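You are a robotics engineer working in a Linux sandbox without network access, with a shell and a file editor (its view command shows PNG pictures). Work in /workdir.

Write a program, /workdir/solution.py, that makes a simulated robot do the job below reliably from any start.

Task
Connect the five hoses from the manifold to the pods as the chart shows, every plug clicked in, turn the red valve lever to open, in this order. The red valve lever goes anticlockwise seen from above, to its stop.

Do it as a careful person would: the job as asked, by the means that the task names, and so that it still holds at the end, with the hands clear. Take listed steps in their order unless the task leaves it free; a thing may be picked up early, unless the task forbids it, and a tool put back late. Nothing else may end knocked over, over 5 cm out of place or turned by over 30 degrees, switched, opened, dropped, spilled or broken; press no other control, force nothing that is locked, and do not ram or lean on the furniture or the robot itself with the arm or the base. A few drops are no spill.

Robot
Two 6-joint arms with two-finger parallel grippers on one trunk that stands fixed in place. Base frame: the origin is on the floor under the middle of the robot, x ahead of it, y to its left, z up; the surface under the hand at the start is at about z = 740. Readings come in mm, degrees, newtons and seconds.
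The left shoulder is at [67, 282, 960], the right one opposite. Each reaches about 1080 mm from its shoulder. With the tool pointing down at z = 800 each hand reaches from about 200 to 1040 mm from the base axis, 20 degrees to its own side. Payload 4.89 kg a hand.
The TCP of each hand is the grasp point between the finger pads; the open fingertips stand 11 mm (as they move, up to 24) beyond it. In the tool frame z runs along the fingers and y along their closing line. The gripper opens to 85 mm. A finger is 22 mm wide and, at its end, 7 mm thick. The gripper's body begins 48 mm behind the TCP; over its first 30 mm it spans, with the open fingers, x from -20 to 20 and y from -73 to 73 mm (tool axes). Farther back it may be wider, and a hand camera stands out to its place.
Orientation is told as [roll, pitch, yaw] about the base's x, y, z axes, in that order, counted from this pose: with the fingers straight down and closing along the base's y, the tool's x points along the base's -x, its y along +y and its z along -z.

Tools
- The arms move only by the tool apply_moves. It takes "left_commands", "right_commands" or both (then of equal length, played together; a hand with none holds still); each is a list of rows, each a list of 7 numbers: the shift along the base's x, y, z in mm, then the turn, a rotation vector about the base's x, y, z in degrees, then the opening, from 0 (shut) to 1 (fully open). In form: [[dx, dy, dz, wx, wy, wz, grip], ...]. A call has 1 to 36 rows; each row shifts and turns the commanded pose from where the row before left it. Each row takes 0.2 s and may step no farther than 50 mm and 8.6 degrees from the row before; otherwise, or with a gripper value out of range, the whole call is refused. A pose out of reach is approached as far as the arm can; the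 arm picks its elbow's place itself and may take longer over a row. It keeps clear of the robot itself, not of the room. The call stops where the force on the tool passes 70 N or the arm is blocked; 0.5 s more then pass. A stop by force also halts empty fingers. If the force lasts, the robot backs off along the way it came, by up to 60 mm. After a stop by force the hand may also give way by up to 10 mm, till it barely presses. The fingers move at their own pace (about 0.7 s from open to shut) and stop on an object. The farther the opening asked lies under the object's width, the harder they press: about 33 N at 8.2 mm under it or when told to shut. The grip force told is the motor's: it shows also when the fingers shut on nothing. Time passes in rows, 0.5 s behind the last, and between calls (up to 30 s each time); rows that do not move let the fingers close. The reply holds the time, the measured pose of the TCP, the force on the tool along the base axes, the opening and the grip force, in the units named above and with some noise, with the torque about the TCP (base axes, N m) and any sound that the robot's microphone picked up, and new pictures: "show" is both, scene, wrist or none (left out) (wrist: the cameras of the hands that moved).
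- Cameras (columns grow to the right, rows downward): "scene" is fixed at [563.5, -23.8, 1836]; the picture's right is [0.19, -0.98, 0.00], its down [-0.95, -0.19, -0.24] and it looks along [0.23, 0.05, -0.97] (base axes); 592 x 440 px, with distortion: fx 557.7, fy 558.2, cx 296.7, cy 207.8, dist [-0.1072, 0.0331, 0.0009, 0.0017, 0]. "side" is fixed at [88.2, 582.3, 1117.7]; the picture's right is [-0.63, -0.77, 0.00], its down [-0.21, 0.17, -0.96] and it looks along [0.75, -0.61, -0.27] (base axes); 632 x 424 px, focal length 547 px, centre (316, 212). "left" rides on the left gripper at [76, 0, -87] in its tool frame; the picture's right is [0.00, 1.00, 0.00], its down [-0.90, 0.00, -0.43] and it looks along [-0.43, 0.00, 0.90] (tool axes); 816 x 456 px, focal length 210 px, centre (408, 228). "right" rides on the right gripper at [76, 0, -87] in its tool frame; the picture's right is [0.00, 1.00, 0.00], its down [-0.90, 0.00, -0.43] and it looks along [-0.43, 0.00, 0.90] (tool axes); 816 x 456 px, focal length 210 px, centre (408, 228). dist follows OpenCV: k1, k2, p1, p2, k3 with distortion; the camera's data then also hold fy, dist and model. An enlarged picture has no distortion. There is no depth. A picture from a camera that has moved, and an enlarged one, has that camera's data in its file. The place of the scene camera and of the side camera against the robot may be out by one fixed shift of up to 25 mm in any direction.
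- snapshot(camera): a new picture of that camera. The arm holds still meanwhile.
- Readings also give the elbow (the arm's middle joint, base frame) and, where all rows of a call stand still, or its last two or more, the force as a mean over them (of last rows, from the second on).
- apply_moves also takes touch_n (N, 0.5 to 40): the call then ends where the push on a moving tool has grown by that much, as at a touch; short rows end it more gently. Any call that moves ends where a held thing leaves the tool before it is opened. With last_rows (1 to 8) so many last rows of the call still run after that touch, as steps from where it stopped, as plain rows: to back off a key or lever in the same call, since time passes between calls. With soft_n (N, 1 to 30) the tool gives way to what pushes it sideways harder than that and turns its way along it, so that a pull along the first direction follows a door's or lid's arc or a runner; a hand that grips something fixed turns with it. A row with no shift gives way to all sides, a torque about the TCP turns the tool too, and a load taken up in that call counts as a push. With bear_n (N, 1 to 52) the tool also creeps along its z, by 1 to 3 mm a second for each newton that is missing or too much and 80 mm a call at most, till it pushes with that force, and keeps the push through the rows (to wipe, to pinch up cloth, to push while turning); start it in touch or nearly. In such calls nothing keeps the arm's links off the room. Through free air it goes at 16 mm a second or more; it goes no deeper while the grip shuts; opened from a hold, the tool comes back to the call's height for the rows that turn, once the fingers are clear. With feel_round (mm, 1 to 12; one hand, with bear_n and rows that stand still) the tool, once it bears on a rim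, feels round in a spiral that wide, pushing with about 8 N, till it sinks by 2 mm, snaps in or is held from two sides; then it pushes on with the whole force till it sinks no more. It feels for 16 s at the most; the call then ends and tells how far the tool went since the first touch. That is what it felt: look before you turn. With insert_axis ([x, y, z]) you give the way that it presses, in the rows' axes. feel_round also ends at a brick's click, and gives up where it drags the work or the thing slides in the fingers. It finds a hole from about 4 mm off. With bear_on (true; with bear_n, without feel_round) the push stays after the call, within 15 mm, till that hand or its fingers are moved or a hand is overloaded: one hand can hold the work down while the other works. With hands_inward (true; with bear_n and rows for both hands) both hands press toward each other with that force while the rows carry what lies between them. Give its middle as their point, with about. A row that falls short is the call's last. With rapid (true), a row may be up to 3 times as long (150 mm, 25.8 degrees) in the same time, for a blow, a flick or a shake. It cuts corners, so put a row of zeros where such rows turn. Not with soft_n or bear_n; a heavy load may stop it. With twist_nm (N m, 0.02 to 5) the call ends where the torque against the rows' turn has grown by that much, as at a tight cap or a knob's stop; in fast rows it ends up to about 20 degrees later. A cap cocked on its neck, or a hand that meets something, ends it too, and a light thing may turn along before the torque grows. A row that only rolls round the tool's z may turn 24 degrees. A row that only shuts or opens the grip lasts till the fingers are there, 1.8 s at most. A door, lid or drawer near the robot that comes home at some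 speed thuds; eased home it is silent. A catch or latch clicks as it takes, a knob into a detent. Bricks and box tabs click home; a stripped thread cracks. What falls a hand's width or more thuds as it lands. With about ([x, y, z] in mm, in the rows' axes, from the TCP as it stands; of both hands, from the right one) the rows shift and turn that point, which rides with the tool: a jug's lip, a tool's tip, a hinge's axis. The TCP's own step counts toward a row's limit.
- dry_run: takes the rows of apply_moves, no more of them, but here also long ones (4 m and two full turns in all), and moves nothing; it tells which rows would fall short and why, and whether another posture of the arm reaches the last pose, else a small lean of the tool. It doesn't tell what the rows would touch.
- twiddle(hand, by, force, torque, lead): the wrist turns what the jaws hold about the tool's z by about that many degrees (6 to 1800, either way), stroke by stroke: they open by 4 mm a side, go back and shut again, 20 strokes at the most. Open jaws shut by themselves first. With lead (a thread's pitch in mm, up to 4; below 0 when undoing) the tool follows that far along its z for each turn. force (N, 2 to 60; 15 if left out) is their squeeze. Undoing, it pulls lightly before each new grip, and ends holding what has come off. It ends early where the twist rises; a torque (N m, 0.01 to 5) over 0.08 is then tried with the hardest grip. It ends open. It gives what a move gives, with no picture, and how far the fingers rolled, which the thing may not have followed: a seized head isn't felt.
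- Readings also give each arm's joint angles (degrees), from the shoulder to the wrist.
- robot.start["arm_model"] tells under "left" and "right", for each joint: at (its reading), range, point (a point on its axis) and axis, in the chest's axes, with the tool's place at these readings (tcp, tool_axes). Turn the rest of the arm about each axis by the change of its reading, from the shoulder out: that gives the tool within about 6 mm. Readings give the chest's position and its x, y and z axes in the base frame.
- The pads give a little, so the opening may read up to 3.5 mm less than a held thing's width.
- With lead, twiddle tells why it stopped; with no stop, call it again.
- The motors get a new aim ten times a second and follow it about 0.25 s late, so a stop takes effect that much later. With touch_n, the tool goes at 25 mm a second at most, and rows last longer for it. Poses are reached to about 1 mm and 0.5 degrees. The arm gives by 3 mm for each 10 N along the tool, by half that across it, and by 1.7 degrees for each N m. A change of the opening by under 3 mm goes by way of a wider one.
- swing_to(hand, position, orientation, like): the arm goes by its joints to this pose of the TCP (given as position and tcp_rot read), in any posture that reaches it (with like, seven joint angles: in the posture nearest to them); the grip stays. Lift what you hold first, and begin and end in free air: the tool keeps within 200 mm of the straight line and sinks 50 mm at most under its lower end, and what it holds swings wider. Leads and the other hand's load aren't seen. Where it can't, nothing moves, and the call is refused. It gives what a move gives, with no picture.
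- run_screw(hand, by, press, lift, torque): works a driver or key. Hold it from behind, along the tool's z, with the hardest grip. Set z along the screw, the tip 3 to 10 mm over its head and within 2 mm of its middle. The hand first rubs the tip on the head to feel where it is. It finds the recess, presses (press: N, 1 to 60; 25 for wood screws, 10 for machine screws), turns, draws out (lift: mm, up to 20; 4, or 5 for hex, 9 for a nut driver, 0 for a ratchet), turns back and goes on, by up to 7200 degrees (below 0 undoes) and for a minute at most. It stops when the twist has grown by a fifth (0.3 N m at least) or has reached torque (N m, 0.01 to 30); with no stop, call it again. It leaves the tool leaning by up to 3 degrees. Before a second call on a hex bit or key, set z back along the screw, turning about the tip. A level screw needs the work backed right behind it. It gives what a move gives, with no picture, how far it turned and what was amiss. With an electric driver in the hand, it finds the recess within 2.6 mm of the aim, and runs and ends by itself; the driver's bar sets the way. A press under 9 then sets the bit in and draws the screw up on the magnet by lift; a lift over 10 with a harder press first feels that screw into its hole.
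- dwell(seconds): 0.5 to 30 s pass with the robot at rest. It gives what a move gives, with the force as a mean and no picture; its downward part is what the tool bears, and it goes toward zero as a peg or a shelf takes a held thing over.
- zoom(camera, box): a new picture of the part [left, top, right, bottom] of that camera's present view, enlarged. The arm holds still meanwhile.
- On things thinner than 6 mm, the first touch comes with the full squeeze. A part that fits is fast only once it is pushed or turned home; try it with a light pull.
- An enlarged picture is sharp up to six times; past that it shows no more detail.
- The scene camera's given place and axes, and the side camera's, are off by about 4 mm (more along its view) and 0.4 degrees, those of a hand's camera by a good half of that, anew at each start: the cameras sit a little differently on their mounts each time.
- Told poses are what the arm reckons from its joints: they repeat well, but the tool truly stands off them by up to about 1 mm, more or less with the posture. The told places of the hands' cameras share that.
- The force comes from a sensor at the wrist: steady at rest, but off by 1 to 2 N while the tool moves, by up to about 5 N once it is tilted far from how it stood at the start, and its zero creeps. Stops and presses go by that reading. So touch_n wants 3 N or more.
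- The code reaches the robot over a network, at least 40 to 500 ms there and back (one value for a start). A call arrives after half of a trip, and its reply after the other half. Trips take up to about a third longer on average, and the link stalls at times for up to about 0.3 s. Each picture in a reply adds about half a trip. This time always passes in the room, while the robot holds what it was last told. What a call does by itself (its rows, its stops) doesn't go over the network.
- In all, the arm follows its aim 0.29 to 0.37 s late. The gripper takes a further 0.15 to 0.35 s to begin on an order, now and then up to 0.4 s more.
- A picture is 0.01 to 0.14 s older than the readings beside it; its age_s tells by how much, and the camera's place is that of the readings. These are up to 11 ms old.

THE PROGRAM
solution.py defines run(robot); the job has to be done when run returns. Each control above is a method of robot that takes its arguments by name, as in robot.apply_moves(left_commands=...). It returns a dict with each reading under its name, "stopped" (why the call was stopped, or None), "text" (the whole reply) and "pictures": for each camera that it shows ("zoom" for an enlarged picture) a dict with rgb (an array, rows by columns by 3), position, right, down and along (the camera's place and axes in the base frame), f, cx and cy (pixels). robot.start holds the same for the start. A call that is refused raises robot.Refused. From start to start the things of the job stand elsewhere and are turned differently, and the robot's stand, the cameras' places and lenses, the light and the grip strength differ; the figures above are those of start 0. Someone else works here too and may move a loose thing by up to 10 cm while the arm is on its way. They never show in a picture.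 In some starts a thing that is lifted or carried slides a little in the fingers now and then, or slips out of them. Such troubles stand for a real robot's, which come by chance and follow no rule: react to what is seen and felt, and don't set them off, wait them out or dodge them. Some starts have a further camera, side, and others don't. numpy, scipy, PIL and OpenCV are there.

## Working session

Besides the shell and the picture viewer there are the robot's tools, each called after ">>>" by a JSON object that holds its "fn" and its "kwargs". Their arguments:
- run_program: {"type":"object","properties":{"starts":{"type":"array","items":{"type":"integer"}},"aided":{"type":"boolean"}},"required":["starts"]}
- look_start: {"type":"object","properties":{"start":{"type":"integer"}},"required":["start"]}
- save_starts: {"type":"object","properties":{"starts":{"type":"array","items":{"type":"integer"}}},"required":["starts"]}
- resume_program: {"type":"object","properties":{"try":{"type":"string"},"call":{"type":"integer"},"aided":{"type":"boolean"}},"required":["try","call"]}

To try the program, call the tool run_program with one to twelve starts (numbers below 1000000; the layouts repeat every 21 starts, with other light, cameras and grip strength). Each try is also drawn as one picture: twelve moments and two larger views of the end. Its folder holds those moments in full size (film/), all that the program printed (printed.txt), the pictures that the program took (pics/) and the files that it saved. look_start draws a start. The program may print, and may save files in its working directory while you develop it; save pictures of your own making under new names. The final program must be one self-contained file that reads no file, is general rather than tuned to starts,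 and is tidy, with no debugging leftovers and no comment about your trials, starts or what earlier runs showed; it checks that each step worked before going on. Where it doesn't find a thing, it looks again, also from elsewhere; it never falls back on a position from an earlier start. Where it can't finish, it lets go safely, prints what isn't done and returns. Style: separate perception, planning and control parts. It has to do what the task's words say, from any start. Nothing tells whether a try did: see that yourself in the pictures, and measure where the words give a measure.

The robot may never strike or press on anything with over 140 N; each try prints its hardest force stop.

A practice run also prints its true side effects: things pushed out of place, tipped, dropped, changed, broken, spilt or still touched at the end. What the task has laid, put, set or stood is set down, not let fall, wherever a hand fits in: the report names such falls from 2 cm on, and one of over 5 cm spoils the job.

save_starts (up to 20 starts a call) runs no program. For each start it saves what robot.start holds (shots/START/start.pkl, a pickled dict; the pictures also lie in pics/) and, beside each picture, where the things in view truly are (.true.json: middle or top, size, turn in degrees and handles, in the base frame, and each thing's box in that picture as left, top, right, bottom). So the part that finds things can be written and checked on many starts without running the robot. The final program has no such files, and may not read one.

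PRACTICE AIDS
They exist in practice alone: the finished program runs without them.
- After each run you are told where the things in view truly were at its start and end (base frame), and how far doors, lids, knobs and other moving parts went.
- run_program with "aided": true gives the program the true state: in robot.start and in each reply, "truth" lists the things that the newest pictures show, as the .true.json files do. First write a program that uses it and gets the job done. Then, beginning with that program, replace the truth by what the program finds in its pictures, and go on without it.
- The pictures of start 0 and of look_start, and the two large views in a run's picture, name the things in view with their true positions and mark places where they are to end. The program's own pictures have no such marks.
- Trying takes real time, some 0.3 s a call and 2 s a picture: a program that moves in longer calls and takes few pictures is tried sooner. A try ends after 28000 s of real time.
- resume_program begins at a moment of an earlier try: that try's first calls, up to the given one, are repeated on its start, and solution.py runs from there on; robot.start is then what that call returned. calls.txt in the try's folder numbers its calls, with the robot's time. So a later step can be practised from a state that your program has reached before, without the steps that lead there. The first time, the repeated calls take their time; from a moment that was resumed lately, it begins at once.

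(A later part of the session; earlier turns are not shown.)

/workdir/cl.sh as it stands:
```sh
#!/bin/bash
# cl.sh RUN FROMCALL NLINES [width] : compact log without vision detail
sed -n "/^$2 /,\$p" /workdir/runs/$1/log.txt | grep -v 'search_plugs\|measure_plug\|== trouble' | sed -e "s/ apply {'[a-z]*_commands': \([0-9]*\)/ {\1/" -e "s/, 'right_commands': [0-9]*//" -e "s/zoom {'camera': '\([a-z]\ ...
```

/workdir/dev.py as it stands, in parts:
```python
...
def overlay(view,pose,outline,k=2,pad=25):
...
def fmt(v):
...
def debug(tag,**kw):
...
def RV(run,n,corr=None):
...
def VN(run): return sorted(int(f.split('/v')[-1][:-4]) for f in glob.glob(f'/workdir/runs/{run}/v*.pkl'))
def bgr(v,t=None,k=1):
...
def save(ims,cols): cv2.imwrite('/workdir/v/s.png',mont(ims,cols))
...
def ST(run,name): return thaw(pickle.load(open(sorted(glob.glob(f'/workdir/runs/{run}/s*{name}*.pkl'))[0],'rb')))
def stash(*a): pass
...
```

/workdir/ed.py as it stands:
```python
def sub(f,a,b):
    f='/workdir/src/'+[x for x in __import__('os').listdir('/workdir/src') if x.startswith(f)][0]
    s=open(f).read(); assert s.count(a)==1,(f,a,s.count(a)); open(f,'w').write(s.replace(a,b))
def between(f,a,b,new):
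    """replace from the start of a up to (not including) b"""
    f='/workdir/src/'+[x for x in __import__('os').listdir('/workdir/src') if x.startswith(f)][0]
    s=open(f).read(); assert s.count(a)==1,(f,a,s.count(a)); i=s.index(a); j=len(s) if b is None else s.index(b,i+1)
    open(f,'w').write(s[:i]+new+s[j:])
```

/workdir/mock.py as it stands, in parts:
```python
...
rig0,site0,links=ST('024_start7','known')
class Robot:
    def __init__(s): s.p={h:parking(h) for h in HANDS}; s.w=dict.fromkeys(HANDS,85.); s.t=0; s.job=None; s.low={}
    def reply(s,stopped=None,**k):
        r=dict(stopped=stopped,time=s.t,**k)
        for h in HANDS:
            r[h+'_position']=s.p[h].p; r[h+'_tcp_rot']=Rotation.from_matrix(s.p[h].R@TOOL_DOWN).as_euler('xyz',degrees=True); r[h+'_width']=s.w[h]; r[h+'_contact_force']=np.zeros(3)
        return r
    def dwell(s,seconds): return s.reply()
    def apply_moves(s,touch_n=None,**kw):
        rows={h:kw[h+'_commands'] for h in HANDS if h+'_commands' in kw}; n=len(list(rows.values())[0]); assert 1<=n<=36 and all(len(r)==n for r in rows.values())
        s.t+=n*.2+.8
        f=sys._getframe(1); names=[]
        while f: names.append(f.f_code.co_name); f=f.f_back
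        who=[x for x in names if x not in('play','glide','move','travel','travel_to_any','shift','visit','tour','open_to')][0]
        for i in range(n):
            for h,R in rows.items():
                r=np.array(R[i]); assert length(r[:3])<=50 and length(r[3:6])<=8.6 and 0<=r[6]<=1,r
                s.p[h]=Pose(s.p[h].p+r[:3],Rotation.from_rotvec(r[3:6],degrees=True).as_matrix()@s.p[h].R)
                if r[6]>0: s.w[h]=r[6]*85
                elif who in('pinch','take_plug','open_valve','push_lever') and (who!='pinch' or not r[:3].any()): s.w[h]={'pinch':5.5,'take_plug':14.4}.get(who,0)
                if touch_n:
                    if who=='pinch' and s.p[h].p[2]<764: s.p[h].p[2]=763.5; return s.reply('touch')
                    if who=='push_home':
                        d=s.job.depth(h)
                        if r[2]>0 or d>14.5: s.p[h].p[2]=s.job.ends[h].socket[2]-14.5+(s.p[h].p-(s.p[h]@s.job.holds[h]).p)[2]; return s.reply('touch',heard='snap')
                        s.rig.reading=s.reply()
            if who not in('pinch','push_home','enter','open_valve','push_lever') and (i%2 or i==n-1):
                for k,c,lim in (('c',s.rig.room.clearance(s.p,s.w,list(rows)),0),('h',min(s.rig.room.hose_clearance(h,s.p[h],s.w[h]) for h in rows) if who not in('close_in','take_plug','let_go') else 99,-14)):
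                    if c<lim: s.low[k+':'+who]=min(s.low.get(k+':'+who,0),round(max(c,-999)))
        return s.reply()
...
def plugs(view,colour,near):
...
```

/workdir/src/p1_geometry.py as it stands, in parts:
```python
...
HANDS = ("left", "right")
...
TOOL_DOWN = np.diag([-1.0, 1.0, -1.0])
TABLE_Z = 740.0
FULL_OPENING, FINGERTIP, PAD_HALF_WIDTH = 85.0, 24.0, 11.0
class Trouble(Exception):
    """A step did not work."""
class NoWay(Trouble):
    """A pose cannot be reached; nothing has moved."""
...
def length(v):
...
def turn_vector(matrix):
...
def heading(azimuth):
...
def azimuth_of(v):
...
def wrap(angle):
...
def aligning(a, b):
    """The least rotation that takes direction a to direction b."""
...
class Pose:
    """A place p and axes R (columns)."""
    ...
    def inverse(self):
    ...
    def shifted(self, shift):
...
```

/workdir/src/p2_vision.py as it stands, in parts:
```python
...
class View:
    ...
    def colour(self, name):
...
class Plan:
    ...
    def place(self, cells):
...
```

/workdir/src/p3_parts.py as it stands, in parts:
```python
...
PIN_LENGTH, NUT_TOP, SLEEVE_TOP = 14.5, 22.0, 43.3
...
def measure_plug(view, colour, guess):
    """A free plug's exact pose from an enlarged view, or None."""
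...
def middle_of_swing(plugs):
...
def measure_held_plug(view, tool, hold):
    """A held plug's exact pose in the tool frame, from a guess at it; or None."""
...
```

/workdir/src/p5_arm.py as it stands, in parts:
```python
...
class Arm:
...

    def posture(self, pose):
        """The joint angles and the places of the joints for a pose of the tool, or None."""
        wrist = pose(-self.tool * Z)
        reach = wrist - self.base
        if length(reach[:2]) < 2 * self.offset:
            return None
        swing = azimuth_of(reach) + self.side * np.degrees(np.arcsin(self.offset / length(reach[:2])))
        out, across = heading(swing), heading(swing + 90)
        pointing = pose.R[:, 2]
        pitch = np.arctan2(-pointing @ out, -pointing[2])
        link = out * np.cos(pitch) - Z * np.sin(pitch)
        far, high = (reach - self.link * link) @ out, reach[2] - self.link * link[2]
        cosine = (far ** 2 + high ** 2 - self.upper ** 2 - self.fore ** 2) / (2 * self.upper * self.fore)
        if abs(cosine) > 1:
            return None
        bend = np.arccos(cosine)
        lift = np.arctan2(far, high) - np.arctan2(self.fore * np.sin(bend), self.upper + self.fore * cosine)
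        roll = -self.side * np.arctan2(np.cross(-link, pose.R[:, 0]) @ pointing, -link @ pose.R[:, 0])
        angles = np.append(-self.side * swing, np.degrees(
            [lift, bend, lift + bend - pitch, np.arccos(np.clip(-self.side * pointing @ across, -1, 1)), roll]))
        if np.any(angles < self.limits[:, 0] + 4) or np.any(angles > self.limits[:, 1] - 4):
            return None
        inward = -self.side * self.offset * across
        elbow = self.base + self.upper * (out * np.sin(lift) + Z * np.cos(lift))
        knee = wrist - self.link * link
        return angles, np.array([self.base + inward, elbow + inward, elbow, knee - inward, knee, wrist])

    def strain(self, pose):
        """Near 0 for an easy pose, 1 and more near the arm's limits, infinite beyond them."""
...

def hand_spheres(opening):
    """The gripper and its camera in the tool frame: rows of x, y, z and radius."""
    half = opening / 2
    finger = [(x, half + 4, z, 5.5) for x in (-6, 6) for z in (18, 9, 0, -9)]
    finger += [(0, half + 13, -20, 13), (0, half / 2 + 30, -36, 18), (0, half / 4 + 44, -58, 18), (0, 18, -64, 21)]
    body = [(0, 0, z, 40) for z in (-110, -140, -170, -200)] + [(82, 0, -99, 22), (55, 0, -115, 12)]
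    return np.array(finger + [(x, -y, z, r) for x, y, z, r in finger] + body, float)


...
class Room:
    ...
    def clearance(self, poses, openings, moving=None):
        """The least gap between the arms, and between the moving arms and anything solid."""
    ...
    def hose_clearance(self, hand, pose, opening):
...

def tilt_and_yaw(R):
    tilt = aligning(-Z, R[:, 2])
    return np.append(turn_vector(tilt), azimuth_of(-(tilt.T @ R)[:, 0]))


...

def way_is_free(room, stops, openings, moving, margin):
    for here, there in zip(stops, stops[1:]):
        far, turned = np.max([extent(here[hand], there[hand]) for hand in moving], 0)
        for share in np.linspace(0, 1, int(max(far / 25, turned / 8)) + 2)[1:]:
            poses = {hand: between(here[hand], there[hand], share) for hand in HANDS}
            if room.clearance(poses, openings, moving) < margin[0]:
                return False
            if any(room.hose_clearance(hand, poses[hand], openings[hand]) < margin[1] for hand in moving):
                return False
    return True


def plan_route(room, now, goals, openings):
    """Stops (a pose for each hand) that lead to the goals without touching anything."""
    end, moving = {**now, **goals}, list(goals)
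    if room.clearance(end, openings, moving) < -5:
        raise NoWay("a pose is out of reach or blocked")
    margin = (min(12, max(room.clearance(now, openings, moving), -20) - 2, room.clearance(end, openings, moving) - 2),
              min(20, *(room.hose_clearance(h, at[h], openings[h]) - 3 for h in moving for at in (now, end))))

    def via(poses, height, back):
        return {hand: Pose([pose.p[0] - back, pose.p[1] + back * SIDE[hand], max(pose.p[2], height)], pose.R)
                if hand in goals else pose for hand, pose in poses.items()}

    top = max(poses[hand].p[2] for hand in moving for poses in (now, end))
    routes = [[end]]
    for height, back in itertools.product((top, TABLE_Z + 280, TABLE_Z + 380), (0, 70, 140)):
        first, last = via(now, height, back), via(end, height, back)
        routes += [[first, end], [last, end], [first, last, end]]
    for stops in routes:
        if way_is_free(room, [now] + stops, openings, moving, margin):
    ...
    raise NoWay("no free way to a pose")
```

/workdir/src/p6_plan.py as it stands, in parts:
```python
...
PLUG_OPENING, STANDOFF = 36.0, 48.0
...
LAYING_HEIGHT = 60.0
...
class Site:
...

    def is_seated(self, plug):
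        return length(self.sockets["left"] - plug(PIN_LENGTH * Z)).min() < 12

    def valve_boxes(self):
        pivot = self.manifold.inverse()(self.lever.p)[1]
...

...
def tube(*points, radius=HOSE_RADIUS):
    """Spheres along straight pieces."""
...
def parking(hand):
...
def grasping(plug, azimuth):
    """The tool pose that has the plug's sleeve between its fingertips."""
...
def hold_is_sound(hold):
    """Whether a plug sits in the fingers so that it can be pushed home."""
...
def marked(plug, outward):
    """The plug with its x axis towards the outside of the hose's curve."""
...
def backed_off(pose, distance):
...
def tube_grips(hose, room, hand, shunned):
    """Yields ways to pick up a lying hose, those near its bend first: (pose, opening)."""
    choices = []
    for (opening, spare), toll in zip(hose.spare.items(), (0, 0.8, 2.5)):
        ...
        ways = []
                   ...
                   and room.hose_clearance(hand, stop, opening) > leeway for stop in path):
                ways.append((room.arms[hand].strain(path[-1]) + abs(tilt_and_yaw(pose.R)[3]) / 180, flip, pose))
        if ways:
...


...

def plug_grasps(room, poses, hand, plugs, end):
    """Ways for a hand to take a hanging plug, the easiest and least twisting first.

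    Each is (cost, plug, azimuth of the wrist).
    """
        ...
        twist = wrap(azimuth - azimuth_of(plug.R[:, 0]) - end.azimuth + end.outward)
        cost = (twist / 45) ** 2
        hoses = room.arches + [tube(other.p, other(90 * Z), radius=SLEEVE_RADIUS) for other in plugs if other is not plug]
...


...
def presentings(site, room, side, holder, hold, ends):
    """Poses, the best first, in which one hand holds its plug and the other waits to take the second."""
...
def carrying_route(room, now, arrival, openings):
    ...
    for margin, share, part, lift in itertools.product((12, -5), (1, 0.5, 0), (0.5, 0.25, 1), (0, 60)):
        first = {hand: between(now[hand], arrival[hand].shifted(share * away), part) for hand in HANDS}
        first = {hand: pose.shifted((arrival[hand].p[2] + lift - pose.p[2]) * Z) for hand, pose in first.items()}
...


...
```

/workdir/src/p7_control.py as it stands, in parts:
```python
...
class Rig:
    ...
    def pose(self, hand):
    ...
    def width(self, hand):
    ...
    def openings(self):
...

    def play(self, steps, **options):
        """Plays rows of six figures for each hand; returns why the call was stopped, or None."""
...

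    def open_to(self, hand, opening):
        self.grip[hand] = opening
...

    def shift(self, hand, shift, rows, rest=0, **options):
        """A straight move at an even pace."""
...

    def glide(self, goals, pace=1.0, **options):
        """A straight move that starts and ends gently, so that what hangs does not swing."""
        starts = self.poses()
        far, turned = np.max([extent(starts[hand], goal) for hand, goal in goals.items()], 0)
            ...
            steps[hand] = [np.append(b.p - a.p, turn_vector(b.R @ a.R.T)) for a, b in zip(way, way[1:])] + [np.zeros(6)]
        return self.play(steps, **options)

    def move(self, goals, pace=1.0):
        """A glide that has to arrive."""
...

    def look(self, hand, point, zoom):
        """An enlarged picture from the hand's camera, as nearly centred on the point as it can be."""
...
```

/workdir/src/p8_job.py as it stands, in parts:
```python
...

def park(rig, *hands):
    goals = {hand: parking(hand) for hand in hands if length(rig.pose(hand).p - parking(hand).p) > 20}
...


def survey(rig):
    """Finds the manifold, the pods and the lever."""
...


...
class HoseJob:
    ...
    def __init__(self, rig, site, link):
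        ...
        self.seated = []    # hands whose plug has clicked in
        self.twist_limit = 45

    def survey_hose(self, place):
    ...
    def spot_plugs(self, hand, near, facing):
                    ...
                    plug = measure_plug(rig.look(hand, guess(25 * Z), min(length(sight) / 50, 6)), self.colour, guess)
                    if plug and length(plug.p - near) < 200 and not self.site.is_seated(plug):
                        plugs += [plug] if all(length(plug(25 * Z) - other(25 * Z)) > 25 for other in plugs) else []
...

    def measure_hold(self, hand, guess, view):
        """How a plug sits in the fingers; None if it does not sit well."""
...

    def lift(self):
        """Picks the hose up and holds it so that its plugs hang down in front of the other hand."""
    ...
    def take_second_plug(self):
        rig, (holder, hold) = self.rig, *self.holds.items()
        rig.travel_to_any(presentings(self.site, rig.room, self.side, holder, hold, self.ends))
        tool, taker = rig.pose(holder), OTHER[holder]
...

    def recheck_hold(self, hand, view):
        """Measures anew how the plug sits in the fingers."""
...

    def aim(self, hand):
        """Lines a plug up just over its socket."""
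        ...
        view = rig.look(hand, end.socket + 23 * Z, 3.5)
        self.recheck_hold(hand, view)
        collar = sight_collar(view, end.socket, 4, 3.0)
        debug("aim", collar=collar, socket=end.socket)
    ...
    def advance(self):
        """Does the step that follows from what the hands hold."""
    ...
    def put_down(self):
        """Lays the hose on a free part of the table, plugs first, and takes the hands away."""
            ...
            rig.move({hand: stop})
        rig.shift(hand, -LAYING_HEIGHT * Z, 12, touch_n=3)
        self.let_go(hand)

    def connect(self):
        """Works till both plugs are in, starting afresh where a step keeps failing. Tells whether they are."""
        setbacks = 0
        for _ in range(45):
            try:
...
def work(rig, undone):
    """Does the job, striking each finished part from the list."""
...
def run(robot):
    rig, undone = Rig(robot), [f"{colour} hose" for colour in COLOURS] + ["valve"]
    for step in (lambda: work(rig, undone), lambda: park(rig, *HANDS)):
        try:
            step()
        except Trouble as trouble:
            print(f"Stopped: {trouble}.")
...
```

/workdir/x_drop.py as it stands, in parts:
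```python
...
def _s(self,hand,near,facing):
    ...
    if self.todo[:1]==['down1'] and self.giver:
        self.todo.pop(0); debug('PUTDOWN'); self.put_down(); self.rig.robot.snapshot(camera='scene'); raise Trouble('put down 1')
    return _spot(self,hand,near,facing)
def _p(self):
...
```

```bash
cd /workdir && ./cl.sh 027_start8 385 62 150; grep -n 'find_hose' runs/027_start8/log.txt | sed -n '8,22p'; python3 - <<'EOF'
from dev import *
r='027_start8'
ns=[n for n in VN(r) if 388<=n<=445]; print(ns)
ns=[390,391,398,410,421,426,428,430,432,434,436,438]
save([cv2.resize(bgr(RV(r,n),n),(490,274)) for n in ns if n in VN(r)],3)
EOF
```

```text
385 t735.8 {23} L [728.5,-314.0,1038.3] [1.1,-37.8,-45.7] w14.5 | R [581.5,-432.7,1016.7] [6.5,-47.8,21.6] w36.0 
386 t737.3 {2} L [728.6,-314.0,1038.1] [1.1,-37.8,-45.8] w30.0 
387 t739.0 {2} L [728.6,-313.9,1039.2] [1.2,-37.8,-45.8] w14.5 
  # DROP k=present at=[ 728.6 -313.9 1039.2]^[ 0.44 -0.42 -0.79]
388 snapshot {'camera': 'scene'}
389 t741.1 {6} R [567.4,-427.5,1045.5] [0.3,-63.9,25.6] w36.0 
390 zr
391 zr
  # spot_plugs near=[ 678.95 -374.82  902.19] plugs=[[ 733.3 -317.4  990.5]^[-0.   -0.01  1.  ],[ 675.9 -364.5  858.8]^[-0.15  0.03  0.99]]
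392 t744.1 {7} R [627.0,-374.9,940.1] [-6.4,-43.7,24.0] w36.0 
  # close_in azimuth=-160.00 twist=0.62
393 zr
394 zr
395 zr
396 t747.0 {5} R [655.5,-361.2,903.4] [-3.0,-42.4,22.1] w36.0 
397 t748.7 {2} R [655.5,-361.3,903.5] [-3.0,-42.5,22.1] w0.0 
398 zr
399 t750.6 {2} R [655.5,-361.3,903.5] [-3.0,-42.5,22.1] w36.0 
400 t752.4 {6} R [610.4,-375.8,954.9] [-3.0,-42.5,22.1] w36.0 
  # TROUBLE what=a plug did not sit well in the fingers
  # step twists={left:10.56} doubtful=[] giver=None
401 t755.5 {9} L [730.7,-242.1,1038.3] [0.6,-38.3,-75.4] w14.5 | R [542.7,-250.3,1016.8] [6.5,-47.6,-14.9] w36.0 
402 t757.4 {6} R [534.8,-237.8,1045.8] [0.1,-63.5,-10.9] w36.0 
403 zr
404 zr
  # spot_plugs near=[ 655.09 -261.78  902.23] plugs=[[ 732.7 -247.9  989.7]^[0.   0.01 1.  ],[ 655.3 -251.8  858.2]^[-0.09  0.07  0.99]]
405 t760.4 {7} R [612.2,-233.2,940.5] [-2.2,-42.4,-18.3] w36.0 
  # close_in azimuth=-200.00 twist=-2.47
406 zr
407 zr
408 t763.0 {5} R [644.5,-244.9,902.8] [-2.7,-42.6,-18.5] w36.0 
409 t764.7 {2} R [644.5,-244.9,902.9] [-2.7,-42.6,-18.5] w0.0 
410 zr
411 t767.0 {2} R [644.4,-244.9,902.8] [-2.7,-42.6,-18.5] w36.0 
412 t768.9 {6} R [600.8,-227.2,955.2] [-2.7,-42.6,-18.4] w36.0 
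  # TROUBLE what=a plug did not sit well in the fingers
  # step twists={left:17.52} doubtful=[] giver=None
413 t772.0 {9} L [728.0,-314.0,1038.4] [0.9,-37.9,-45.5] w14.5 | R [559.2,-394.2,1016.7] [6.1,-47.5,8.4] w36.0 
414 t773.9 {6} R [545.7,-385.3,1045.6] [0.6,-63.9,12.1] w36.0 
415 zr
416 zr
  # spot_plugs near=[ 666.62 -360.87  902.29] plugs=[[ 732.6 -317.7  989.7]^[ 0. -0.  1.],[ 671.6 -358.   858.5]^[-0.13  0.    0.99]]
417 t776.8 {7} R [623.1,-365.3,940.1] [-2.3,-43.4,11.3] w36.0 
  # close_in azimuth=-170.00 twist=-3.25
418 zr
419 t779.1 {5} R [656.0,-358.9,903.2] [-2.3,-43.5,11.3] w36.0 
420 t780.8 {2} R [656.0,-359.0,903.2] [-2.3,-43.5,11.8] w0.0 
421 zr
422 t782.6 {2} R [656.0,-359.0,903.1] [-2.3,-43.5,11.8] w36.0 
423 t784.5 {6} R [608.3,-365.9,953.3] [-2.3,-43.5,11.8] w36.0 
  # TROUBLE what=a plug did not sit well in the fingers
424 t787.4 {11} R [519.9,-430.2,1100.2] [0.1,-0.2,-0.4] w36.0 
425 t792.6 {22} L [859.6,229.2,1080.3] [0.9,-37.9,-45.5] w14.5 
426 t794.7 {7} L [839.5,230.4,940.1] [0.9,-37.9,-45.5] w14.5 
427 t797.0 {8} L [740.3,229.9,823.7] [0.9,-37.9,-45.5] w14.5 
428 t799.2 {12,'touch_n': 3} L [740.5,230.0,794.3] [0.9,-37.9,-45.5] w14.5 stopped in row 8 (left hand) touch
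429 t800.9 {2} L [740.4,230.0,794.2] [0.9,-37.9,-45.5] w36.0 
430 t802.7 {6} L [709.8,260.2,849.4] [0.9,-38.0,-45.5] w36.0 
  # step twists={} doubtful=[] giver=None
431 t806.3 {14} R [835.4,-437.5,1063.6] [0.0,0.0,0.2] w36.0 
432 zr
433 t810.6 {14} L [831.2,237.6,1066.3] [0.1,0.2,-0.1] w36.0 
821:  # find_hose points=63 sure=0 plugs=1 z=[743. 743. 743. 743.]
832:  # find_hose points=43 sure=0 plugs=2 z=[743. 743. 743. 743.]
858:  # find_hose points=72 sure=0 plugs=2 z=[743. 743. 743. 743.]
873:  # find_hose points=55 sure=0 plugs=2 z=[743. 743. 743. 743.]
884:  # find_hose points=54 sure=0 plugs=2 z=[743. 743. 743. 743.]
908:  # find_hose points=65 sure=0 plugs=1 z=[743. 743. 743. 743.]
922:  # find_hose points=238 sure=238 plugs=2 z=[743. 743. 743. 745.]
1016:  # find_hose points=240 sure=240 plugs=2 z=[743. 743. 743. 743.]
1356:  # find_hose points=239 sure=239 plugs=2 z=[743. 743. 743. 747.]
[388, 390, 391, 393, 394, 395, 398, 403, 404, 406, 407, 410, 415, 416, 418, 421, 432, 434, 437, 439, 441, 443, 445]
```

View /workdir/v/s.png

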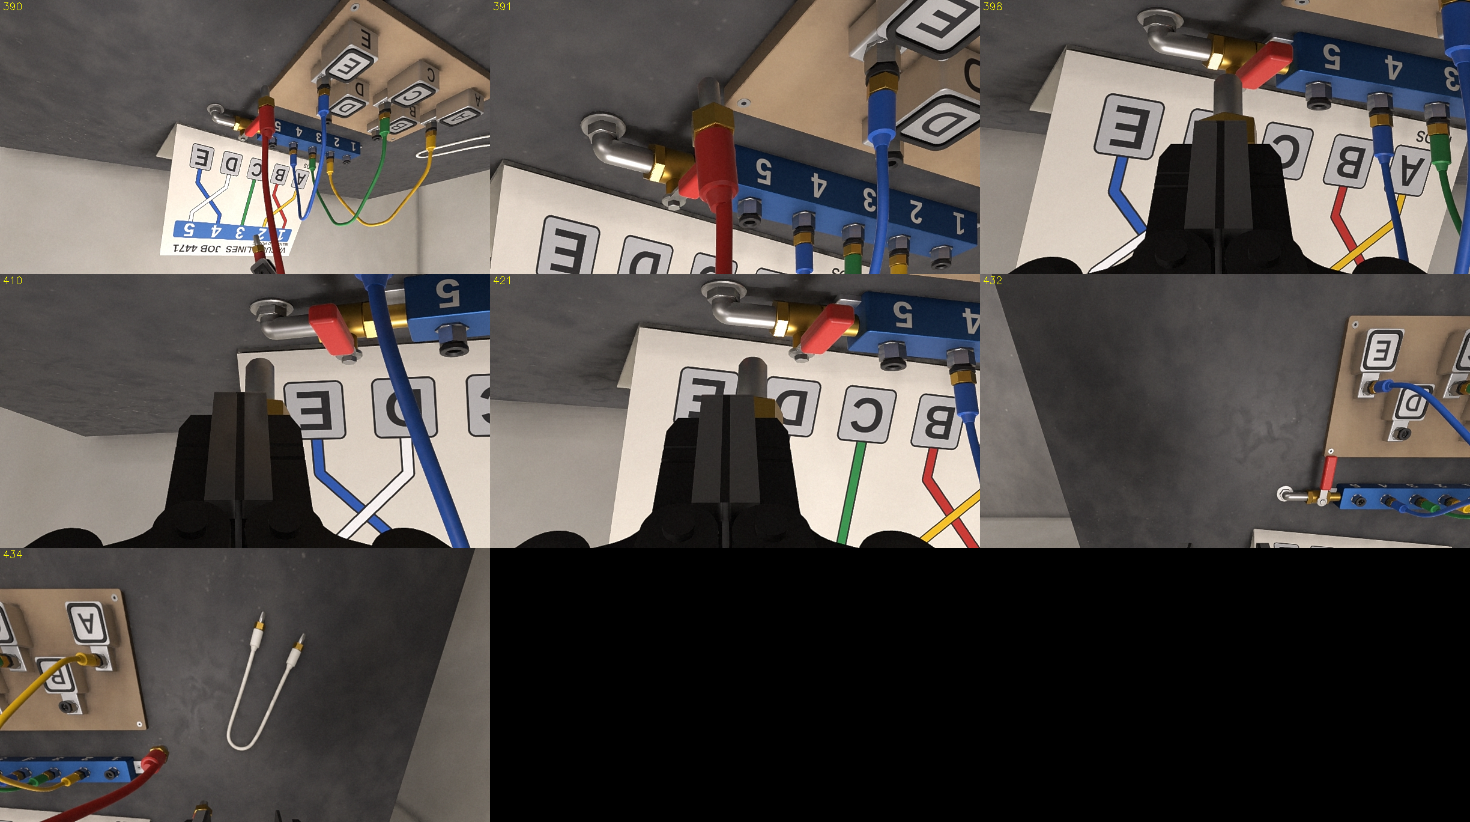

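```bash
cd /workdir && sed -n '/^389 /,/^399 /p' runs/027_start8/log.txt | grep '#' | cut -c1-170; python3 - <<'EOF'
from dev import *
r='027_start8'
save([bgr(RV(r,n),n) for n in (390,395,403,407)],2)
EOF
```

```text
  # search_plugs found=[[0.88, [ 661.2 -361.4  861.1]^[-0.01 -0.01  1.  ]], [0.33, [ 761.1 -338.4  826.3]^[-0.25  0.46  0.85]], [0.24, [ 809.7 -286.9  981.5]^[-0.06  0.06
  # search_plugs found=[[0.97, [ 666.4 -369.6  864.4]^[-0.05  0.1   0.99]]]
  # measure_plug support=0.57 pose=[ 675.9 -364.5  858.8]^[-0.15  0.03  0.99] guess=[ 661.1 -361.6  861.1]^[-0.   -0.01  1.  ]
  # spot_plugs near=[ 678.95 -374.82  902.19] plugs=[[ 733.3 -317.4  990.5]^[-0.   -0.01  1.  ], [ 675.9 -364.5  858.8]^[-0.15  0.03  0.99]]
  # close_in azimuth=-160.00 twist=0.62
  # search_plugs found=[[0.99, [ 670.7 -355.5  856.2]^[-0.15 -0.02  0.99]]]
  # measure_plug support=0.57 pose=[ 669.4 -355.7  856.7]^[-0.12 -0.01  0.99] guess=[ 675.9 -364.5  858.8]^[-0.15  0.03  0.99]
  # search_plugs found=[[1.00, [ 671.  -360.4  858.5]^[-0.12 -0.02  0.99]]]
  # measure_plug support=0.62 pose=[ 673.7 -360.6  856.8]^[-0.13  0.01  0.99] guess=[ 669.4 -355.7  856.7]^[-0.12 -0.01  0.99]
  # search_plugs found=[[1.00, [ 670.8 -357.9  858. ]^[-0.13  0.    0.99]]]
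  # measure_plug support=0.61 pose=[ 671.  -357.1  856.5]^[-0.12 -0.    0.99] guess=[ 671.5 -358.2  856.8]^[-0.12 -0.    0.99]
```

View /workdir/v/s.png

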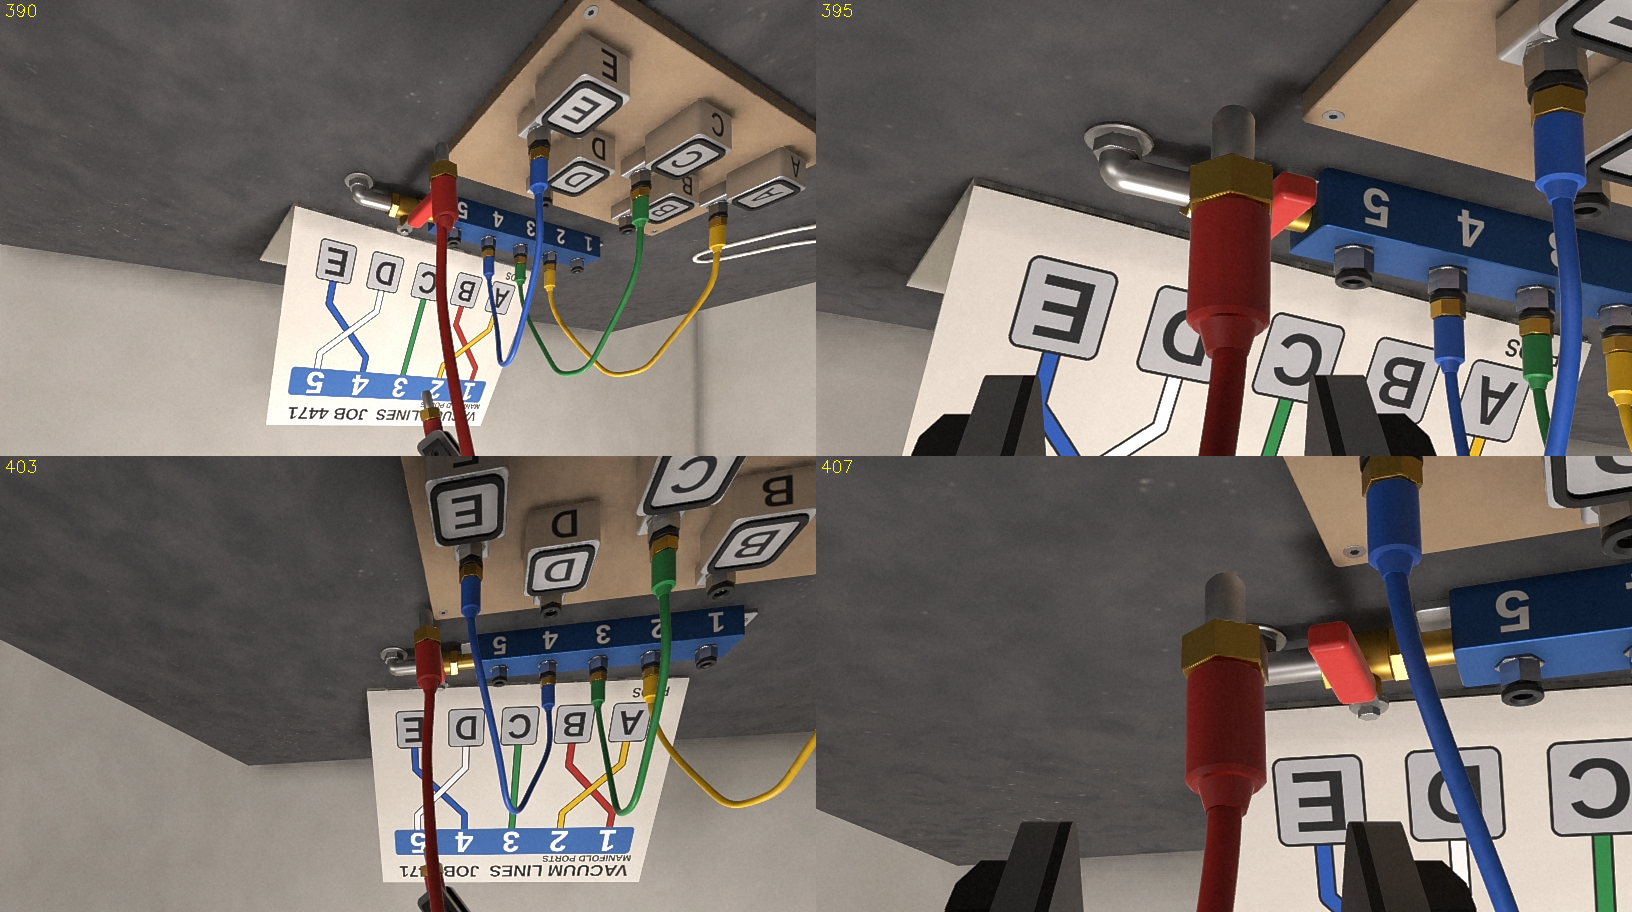

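```bash
cd /workdir && python3 - <<'EOF'
from dev import *
r='027_start8'
job,=ST(r,'400_trouble'); rig=job.rig
v=RV(r,395,rig.correction); g=Pose([671,-357.1,856.5],aligning(Z,np.array([-.12,0,.99])))
p=measure_plug(v,'red',g)
ims=[overlay(v,p,plug_outline,450,60)]
# hose width along the picture -> distance
m=v.colour('red')>0.5
for row in (370,400,430,450):
    w=m[row,370:460].sum(); c=370+np.flatnonzero(m[row,370:460]).mean(); d=6*v.f/w
    print(row,w,v.pose(np.append((np.array([c,row])-v.centre)/v.f,1)*d))
v2=RV(r,390,rig.correction); m=v2.colour('red')>0.5
for row in (240,280,320,360,400,440):
    w=v2.colour('red')[row,436:480].sum(); c=436+np.flatnonzero(m[row,436:480]).mean(); d=6*v2.f/w
    print(row,w,v2.pose(np.append((np.array([c,row])-v2.centre)/v2.f,1)*d))
ims+=[bgr(RV(r,398))[:, 200:620]]
d=pickle.load(open(f'/workdir/runs/{r}/v388.pkl','rb')); ims+=[bgr(cv2.imdecode(d['pic']['rgb'],1)[150:380,340:560],None,2)]
save(ims,3)
EOF
grep -n '^39[2-9] t' runs/027_start8/log.txt | cut -c1-200; ls runs/027_start8/film | head -20
```

```text
  # search_plugs found=[[1.00, [ 670.9 -357.9  858. ]^[-0.13  0.    0.99]]]
  # measure_plug support=0.61 pose=[ 671.  -357.1  856.5]^[-0.12 -0.    0.99] guess=[ 671.  -357.1  856.5]^[-0.12 -0.    0.99]
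370 33 [ 679.16 -351.33  904.03]
400 34 [ 676.34 -352.71  910.38]
430 35 [ 673.74 -354.17  916.37]
450 35 [ 674.97 -353.97  919.61]
240 11.662869 [ 654.09 -367.05  917.84]
280 9.830533 [ 689.04 -346.87  923.89]
320 14.0 [ 622.52 -382.83  968.55]
360 14.584324 [ 614.76 -382.83  986.9 ]
400 10.162151 [ 678.4  -341.91  997.7 ]
440 12.0 [ 644.81 -358.79 1020.54]
739:392 t744.1 apply {'right_commands': 7} R [627.0, -374.9, 940.1] [-6.4, -43.7, 24.0] F[-0.8, -0.3, 1.2] w36.0/0.0 
750:396 t747.0 apply {'right_commands': 5} R [655.5, -361.2, 903.4] [-3.0, -42.4, 22.1] F[-0.9, -0.8, 0.9] w36.0/0.1 
751:397 t748.7 apply {'right_commands': 2} R [655.5, -361.3, 903.5] [-3.0, -42.5, 22.1] F[-1.0, -0.8, 0.7] w0.0/34.3 
753:399 t750.6 apply {'right_commands': 2} R [655.5, -361.3, 903.5] [-3.0, -42.5, 22.1] F[-1.0, -0.8, 0.7] w36.0/0.1 
00_0s.png
01_71s.png
02_110s.png
03_175s.png
04_241s.png
05_390s.png
06_539s.png
07_739s.png
08_864s.png
09_1066s.png
10_1153s.png
11_1390s.png
```

View /workdir/v/s.png

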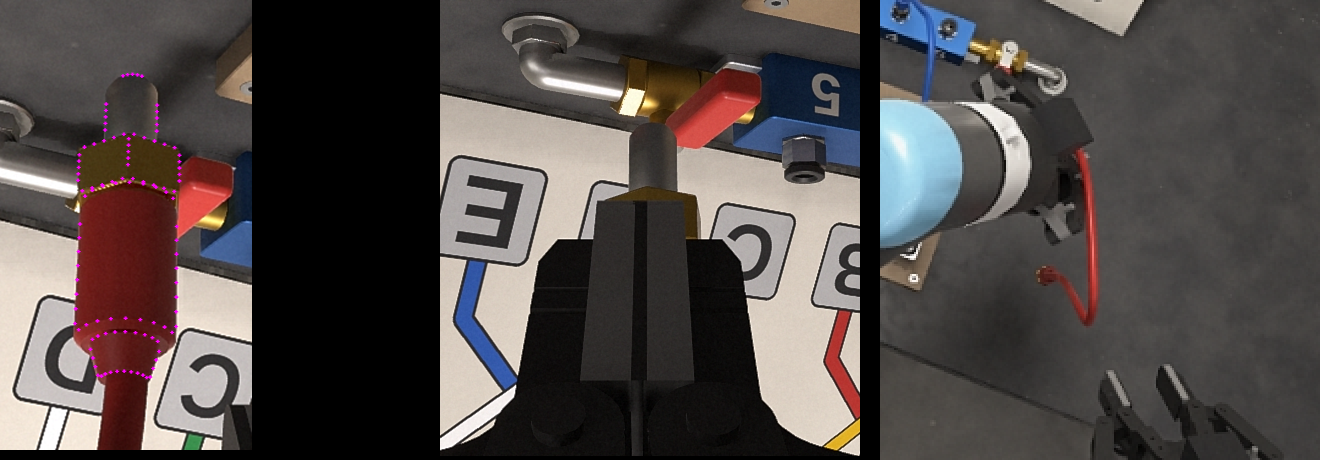

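```bash
cd /workdir && python3 - <<'EOF'
from ed import *
between('p5','    def posture(self, pose):','        far, high = (reach','''    def wrist(self, pose):
        """The arm's swing, the pitch and direction of the link before the wrist, and the tool's roll against it."""
        reach, pointing = pose(-self.tool * Z) - self.base, pose.R[:, 2]
        swing = azimuth_of(reach) + self.side * np.degrees(np.arcsin(min(self.offset / length(reach[:2]), 0.5)))
        pitch = np.arctan2(-pointing @ heading(swing), -pointing[2])
        link = heading(swing) * np.cos(pitch) - Z * np.sin(pitch)
        return swing, pitch, link, -self.side * np.arctan2(link @ pose.R[:, 1], -link @ pose.R[:, 0])

    def posture(self, pose):
        """The joint angles and the places of the joints for a pose of the tool, or None."""
        wrist, pointing = pose(-self.tool * Z), pose.R[:, 2]
        reach = wrist - self.base
        if length(reach[:2]) < 2 * self.offset:
            return None
        swing, pitch, link, roll = self.wrist(pose)
        out, across = heading(swing), heading(swing + 90)
''')
sub('p5','''        roll = -self.side * np.arctan2(np.cross(-link, pose.R[:, 0]) @ pointing, -link @ pose.R[:, 0])
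''','')
sub('p5','''

def hand_spheres(opening):''','''
    def attitude(self, pose):
        """The tool's tilt (a rotation vector) and its yaw, counted on as far as the wrist can roll."""
        swing, _, _, roll = self.wrist(pose)
        tilt, rolled = aligning(-Z, pose.R[:, 2]), swing + self.side * np.degrees(roll)
        return np.append(turn_vector(tilt), rolled + wrap(azimuth_of(-(tilt.T @ pose.R)[:, 0]) - rolled))

    def between(self, a, b, shares):
        """Tool poses those shares of the way from a to b."""
        first = self.attitude(a)
        attitudes = first + np.outer(shares, self.attitude(b) - first)
        turns = (Rotation.from_rotvec(attitudes[:, :3], degrees=True)
                 * Rotation.from_rotvec(attitudes[:, 3:] * Z, degrees=True)).as_matrix()
        return [Pose(a.p + (b.p - a.p) * share, R @ TOOL_DOWN) for share, R in zip(shares, turns)]

    def extent(self, a, b):
        """How far the tool goes and turns from a to b."""
        way = self.between(a, b, np.linspace(0, 1, 5))
        return length(b.p - a.p), 4 * max(length(turn_vector(r.R @ q.R.T)) for q, r in zip(way, way[1:]))


def hand_spheres(opening):''')
between('p5','def tilt_and_yaw(R):','def plan_route','''def way_is_free(room, stops, openings, moving, margin):
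    """Whether the arms keep the margins (from solid things, from hoses) all along the stops."""
    for here, there in zip(stops, stops[1:]):
        far, turned = np.max([room.arms[hand].extent(here[hand], there[hand]) for hand in moving], 0)
        shares = np.linspace(0, 1, int(max(far / 25, turned / 8)) + 2)[1:]
        for step in zip(*(room.arms[hand].between(here[hand], there[hand], shares) for hand in HANDS)):
            poses = dict(zip(HANDS, step))
            if room.clearance(poses, openings, moving) < margin[0]:
                return False
            if any(room.hose_clearance(hand, poses[hand], openings[hand]) < margin[1] for hand in moving):
                return False
    return True


''')
sub('p6','''                ways.append((room.arms[hand].strain(path[-1]) + abs(tilt_and_yaw(pose.R)[3]) / 180, flip, pose))''',
'''                ways.append((arm.strain(path[-1]) + abs(arm.attitude(pose)[3]) / 180, flip, pose))''')
sub('p6','''(pose, opening)."""
    choices = []''','''(pose, opening)."""
    arm, choices = room.arms[hand], []''')
sub('p6','''first = {hand: between(now[hand], arrival[hand].shifted(share * away), part) for hand in HANDS}''',
'''first = {h: room.arms[h].between(now[h], arrival[h].shifted(share * away), [part])[0] for h in HANDS}''')
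between('p7','        starts = self.poses()','        return self.play(steps, **options)\n\n    def move','''        starts, arms = self.poses(), self.room.arms
        far, turned = np.max([arms[hand].extent(starts[hand], goal) for hand, goal in goals.items()], 0)
        needed = int(max(far / 45, turned / 8) * np.pi / 2) + 1
        if needed > 35:
            halfway = {hand: arms[hand].between(starts[hand], goal, [0.5])[0] for hand, goal in goals.items()}
            return self.glide(halfway, pace) or self.glide(goals, pace)
        count = min(35, int(max(needed, np.sqrt(max(far, 3 * turned)) / 2) / pace) + 1)
        shares = (1 - np.cos(np.linspace(0, np.pi, count + 1))) / 2
        steps = {}
        for hand, goal in goals.items():
            way = arms[hand].between(starts[hand], goal, [*shares, 1])
            steps[hand] = [np.append(b.p - a.p, turn_vector(b.R @ a.R.T)) for a, b in zip(way, way[1:])]
''')
sub('p7','def glide(self, goals, pace=1.0, **options):','def glide(self, goals, pace=1.0):')
between('p7','        return self.play(steps, **options)\n\n    def move','    def look(','''        return self.play(steps)

    def move(self, goals):
        """A glide that has to arrive."""
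        stopped = self.glide(goals)
        if stopped or any(length(self.pose(hand).p - pose.p) > 8 for hand, pose in goals.items()):
            raise Trouble(f"a move fell short ({stopped or 'out of reach'})")

    def travel(self, goals):
        """Goes to the goals by a free route."""
        for stop in plan_route(self.room, self.poses(), goals, self.openings()):
            self.move(stop)

    def travel_to_any(self, choices):
        """Goes to the first of the goals that can be reached, and tells which it was."""
        for index, goals in enumerate(itertools.islice(choices, 24)):
            try:
                self.travel(goals)
                return index
            except NoWay:
                continue
        raise NoWay("none of the poses can be reached")

    def swing_free(self, hand, place):
        """Where no route is found: rises over the work and lets the arm find its own way, fingers down."""
        pose = self.pose(hand)
        self.glide({hand: pose.shifted(max(place[2] - pose.p[2], 0) * Z)})
        self.command(self.robot.swing_to, hand=hand, position=list(map(float, place)), orientation=[0, 0, 0],
                     like=list(map(float, self.robot.start[hand + "_joint angles"])))

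''')
between('p7','    def play(self, steps','    def open_to','''    def command(self, control, **arguments):
        """Calls a control that moves the robot; returns why the call was stopped, or None."""
        try:
            self.reading = control(**arguments)
        except self.robot.Refused as refusal:
            raise NoWay(f"a move was refused ({refusal})") from None
        return self.reading["stopped"]

    def play(self, steps, **options):
        """Plays rows of six figures for each hand."""
        rows = {hand + "_commands": [[*map(float, step), self.grip[hand] / FULL_OPENING] for step in own]
                for hand, own in steps.items()}
        return self.command(self.robot.apply_moves, **rows, **options)

''')
between('p7','    def shift(self, hand','    def glide','''    def shift(self, hand, shift, rows, **options):
        """A straight move at an even pace."""
        return self.play({hand: [np.append(shift / rows, np.zeros(3))] * rows}, **options)

''')
between('p8','def park(rig','def survey(rig)','''def park(rig, hand):
    """Takes a hand out of the other's way."""
    if length(rig.pose(hand).p - parking(hand).p) > 20:
        try:
            rig.travel({hand: parking(hand)})
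        except Trouble:
            rig.swing_free(hand, parking(hand).p)


''')
sub('p8','''    for step in (lambda: work(rig, undone), lambda: park(rig, *HANDS)):
        try:
            step()
''','''    for step, argument in ((work, undone), (park, "right"), (park, "left")):
        try:
            step(rig, argument)
''')
between('p8','    def measure_hold(','    def lift(self):','''    def check_hold(self, hand, view=None):
        """Measures anew how a plug sits in the fingers, and tells whether it sits well."""
        rig, guess, hold = self.rig, self.holds[hand], None
        if 11 < rig.width(hand) < 17.5:
            view = view or rig.look(hand, rig.pose(hand)(guess(27 * Z)), 4.6)
            hold = measure_held_plug(view, rig.pose(hand), guess)
        if hold:
            self.holds[hand] = marked(hold, guess.R[:, 0])
        if hold and hold_is_sound(hold):
            return True
        self.doubtful.append(hand)
        return False

    def close_in(self, hand, plugs):
        """Brings the open fingers round one of the plugs. Returns its pose in the tool frame."""
        rig, aside = self.rig, (0, 35, -35)[self.misses % 3]
        grasps = [grasp[1:] for grasp in plug_grasps(rig.room, rig.poses(), hand, plugs, self.ends[hand], aside)]
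        plug, azimuth = grasps[rig.travel_to_any({hand: backed_off(grasping(*grasp), STANDOFF)} for grasp in grasps)]
        debug("close_in", azimuth=azimuth, twist=wrap(azimuth - azimuth_of(plug.R[:, 0]) - self.ends[hand].azimuth + self.ends[hand].outward))
        sightings = []
        for _ in range(6):
            seen = measure_plug(rig.look(hand, plug(25 * Z), 4.6), self.colour, plug)
            if seen is None:
                raise Trouble("a plug was lost from view")
            sightings.append(seen)
            moved, plug = length(seen(25 * Z) - plug(25 * Z)), marked(middle_of_swing(sightings), plug.R[:, 0])
            standoff, grasp = (backed_off(grasping(plug, azimuth), distance) for distance in (STANDOFF, 0))
            stops = [{**rig.poses(), hand: pose} for pose in (rig.pose(hand), standoff, grasp)]
            if not way_is_free(rig.room, stops, rig.openings(), [hand], (-8, -np.inf)):
                raise Trouble("a plug hangs out of reach")
            if moved < 3:
                break
            if length(standoff.p - rig.pose(hand).p) > 8:
                rig.move({hand: standoff})
        rig.move({hand: grasp})
        return rig.pose(hand).inverse() @ plug

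    def take_plug(self, hand, plugs):
        """Takes one of the plugs by its sleeve."""
        rig = self.rig
        rig.room.hanging = [tube(plug.p, plug(130 * Z)) for plug in plugs]
        try:
            self.holds[hand] = self.close_in(hand, plugs)
            rig.open_to(hand, 0)
            if not self.check_hold(hand):
                self.let_go(hand)
                raise Trouble("a plug did not sit well in the fingers")
        except Trouble:
            self.misses += 1
            raise
        self.misses, rig.room.hanging = 0, []

    def let_go(self, hand, opening=PLUG_OPENING):
        self.holds.pop(hand, None)
        self.doubtful = [other for other in self.doubtful if other != hand]
        self.giver = None if hand == self.giver else self.giver
        self.rig.open_to(hand, opening)
        self.rig.glide({hand: backed_off(self.rig.pose(hand), 70)})

''')
sub('p8','''        rig, (holder, hold) = self.rig, *self.holds.items()
''','''        rig, holder = self.rig, *self.holds
        self.check_hold(holder)
        hold = self.holds[holder]
''')
between('p8','    def recheck_hold(','    def aim(self','')
sub('p8','''        self.recheck_hold(hand, view)
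''','''        if not self.check_hold(hand, view):
            raise Trouble("a plug has shifted in the fingers")
''')
sub('p8','''        self.twist_limit = 45
''','''        self.misses = 0     # tries in a row that did not get a plug
        self.twist_limit = 45
''')
sub('p8','''        rig.shift(hand, -LAYING_HEIGHT * Z, 12, touch_n=3)
        self.let_go(hand)''','''        rig.shift(hand, -LAYING_HEIGHT * Z, 12, touch_n=3)
        self.let_go(hand, FULL_OPENING)''')
sub('p8','''if plug and length(plug.p - near) < 200 and not self.site.is_seated(plug):''','''if plug and length(plug.p - near) < 200 and self.site.is_aloft(plug):''')
between('p6','    def is_seated(','    def valve_boxes','''    def is_aloft(self, plug):
        """Whether a plug neither lies on the table nor stands in a socket."""
        return plug.p[2] > TABLE_Z + 30 and length(self.sockets["left"] - plug(PIN_LENGTH * Z)).min() > 12

''')
sub('p6','def plug_grasps(room, poses, hand, plugs, end):','def plug_grasps(room, poses, hand, plugs, end, aside=0):')
sub('p6','cost = (twist / 45) ** 2','cost = ((twist - aside) / 45) ** 2')
sub('p6','''    Each is (cost, plug, azimuth of the wrist).''','''    Each is (cost, plug, azimuth of the wrist). With aside, the hand comes from that much farther round.''')
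between('p8','        setbacks = 0\n        for _ in range(45)','        self.put_down()\n        return False','''        failed = []
        while len(failed) < 50 and sum(failed) < 15:
            try:
                if failed[-3:] == [True] * 3:
                    failed.append(False)
                    self.put_down()
                self.advance()
                failed.append(False)
            except Trouble as trouble:
                failed.append(True)
                print(f"{self.colour} hose: {trouble}")
                debug("TROUBLE", what=str(trouble))
                stash("trouble_" + self.colour, self)
            if self.seated:
                return len(self.seated) == 2
''')
EOF
sed -i 's/^class Robot:/class Robot:\n    class Refused(Exception): pass/' mock.py; time python3 mock.py 0 8 14; python3 - <<'EOF'
from dev import *
job,=ST('027_start14','150_trouble'); rig=job.rig; room=rig.room; now=rig.poses()
g=presentings(job.site,room,job.side,'left',job.holds['left'],job.ends)
print(fmt(plan_route(room,now,g[0],rig.openings())))
print([k for k in pickle.load(open('shots/0/start.pkl','rb'))])
r='027_start0'
ns=VN(r)[-9:]
save([cv2.resize(bgr(RV(r,n),n),(612,342)) for n in ns],3)
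EOF
```

```text
0 0.0 t337 green FAIL {the fingers did not get the tube} bend=[ 841.47 -396.59  743.  ]
8 -100.0 t343 green FAIL {the fingers did not get the tube} bend=[ 908.34 -532.65  743.  ]
14 100.0 t338 green FAIL {the fingers did not get the tube} bend=[ 825.5  -191.43  743.  ]
[{left:[ 789.5 -191.8 1038.6]^[ 0.29 -0.5  -0.82], right:[ 651.1 -328.6 1015.9]^[ 0.56  0.5  -0.66]}]
['stopped', 'text', 'time', 'left_position', 'left_tcp_rot', 'left_contact_force', 'left_ft_torque', 'left_width', 'left_grasp_force', 'left_joint angles', 'left_elbow', 'right_position', 'right_tcp_rot', 'right_contact_force', 'right_ft_torque', 'right_width', 'right_grasp_force', 'right_joint angles', 'right_elbow', 'chest position', 'chest axes', 'pictures', 'arm_model']
real	0m7.730s
user	0m7.777s
sys	0m0.064s
```

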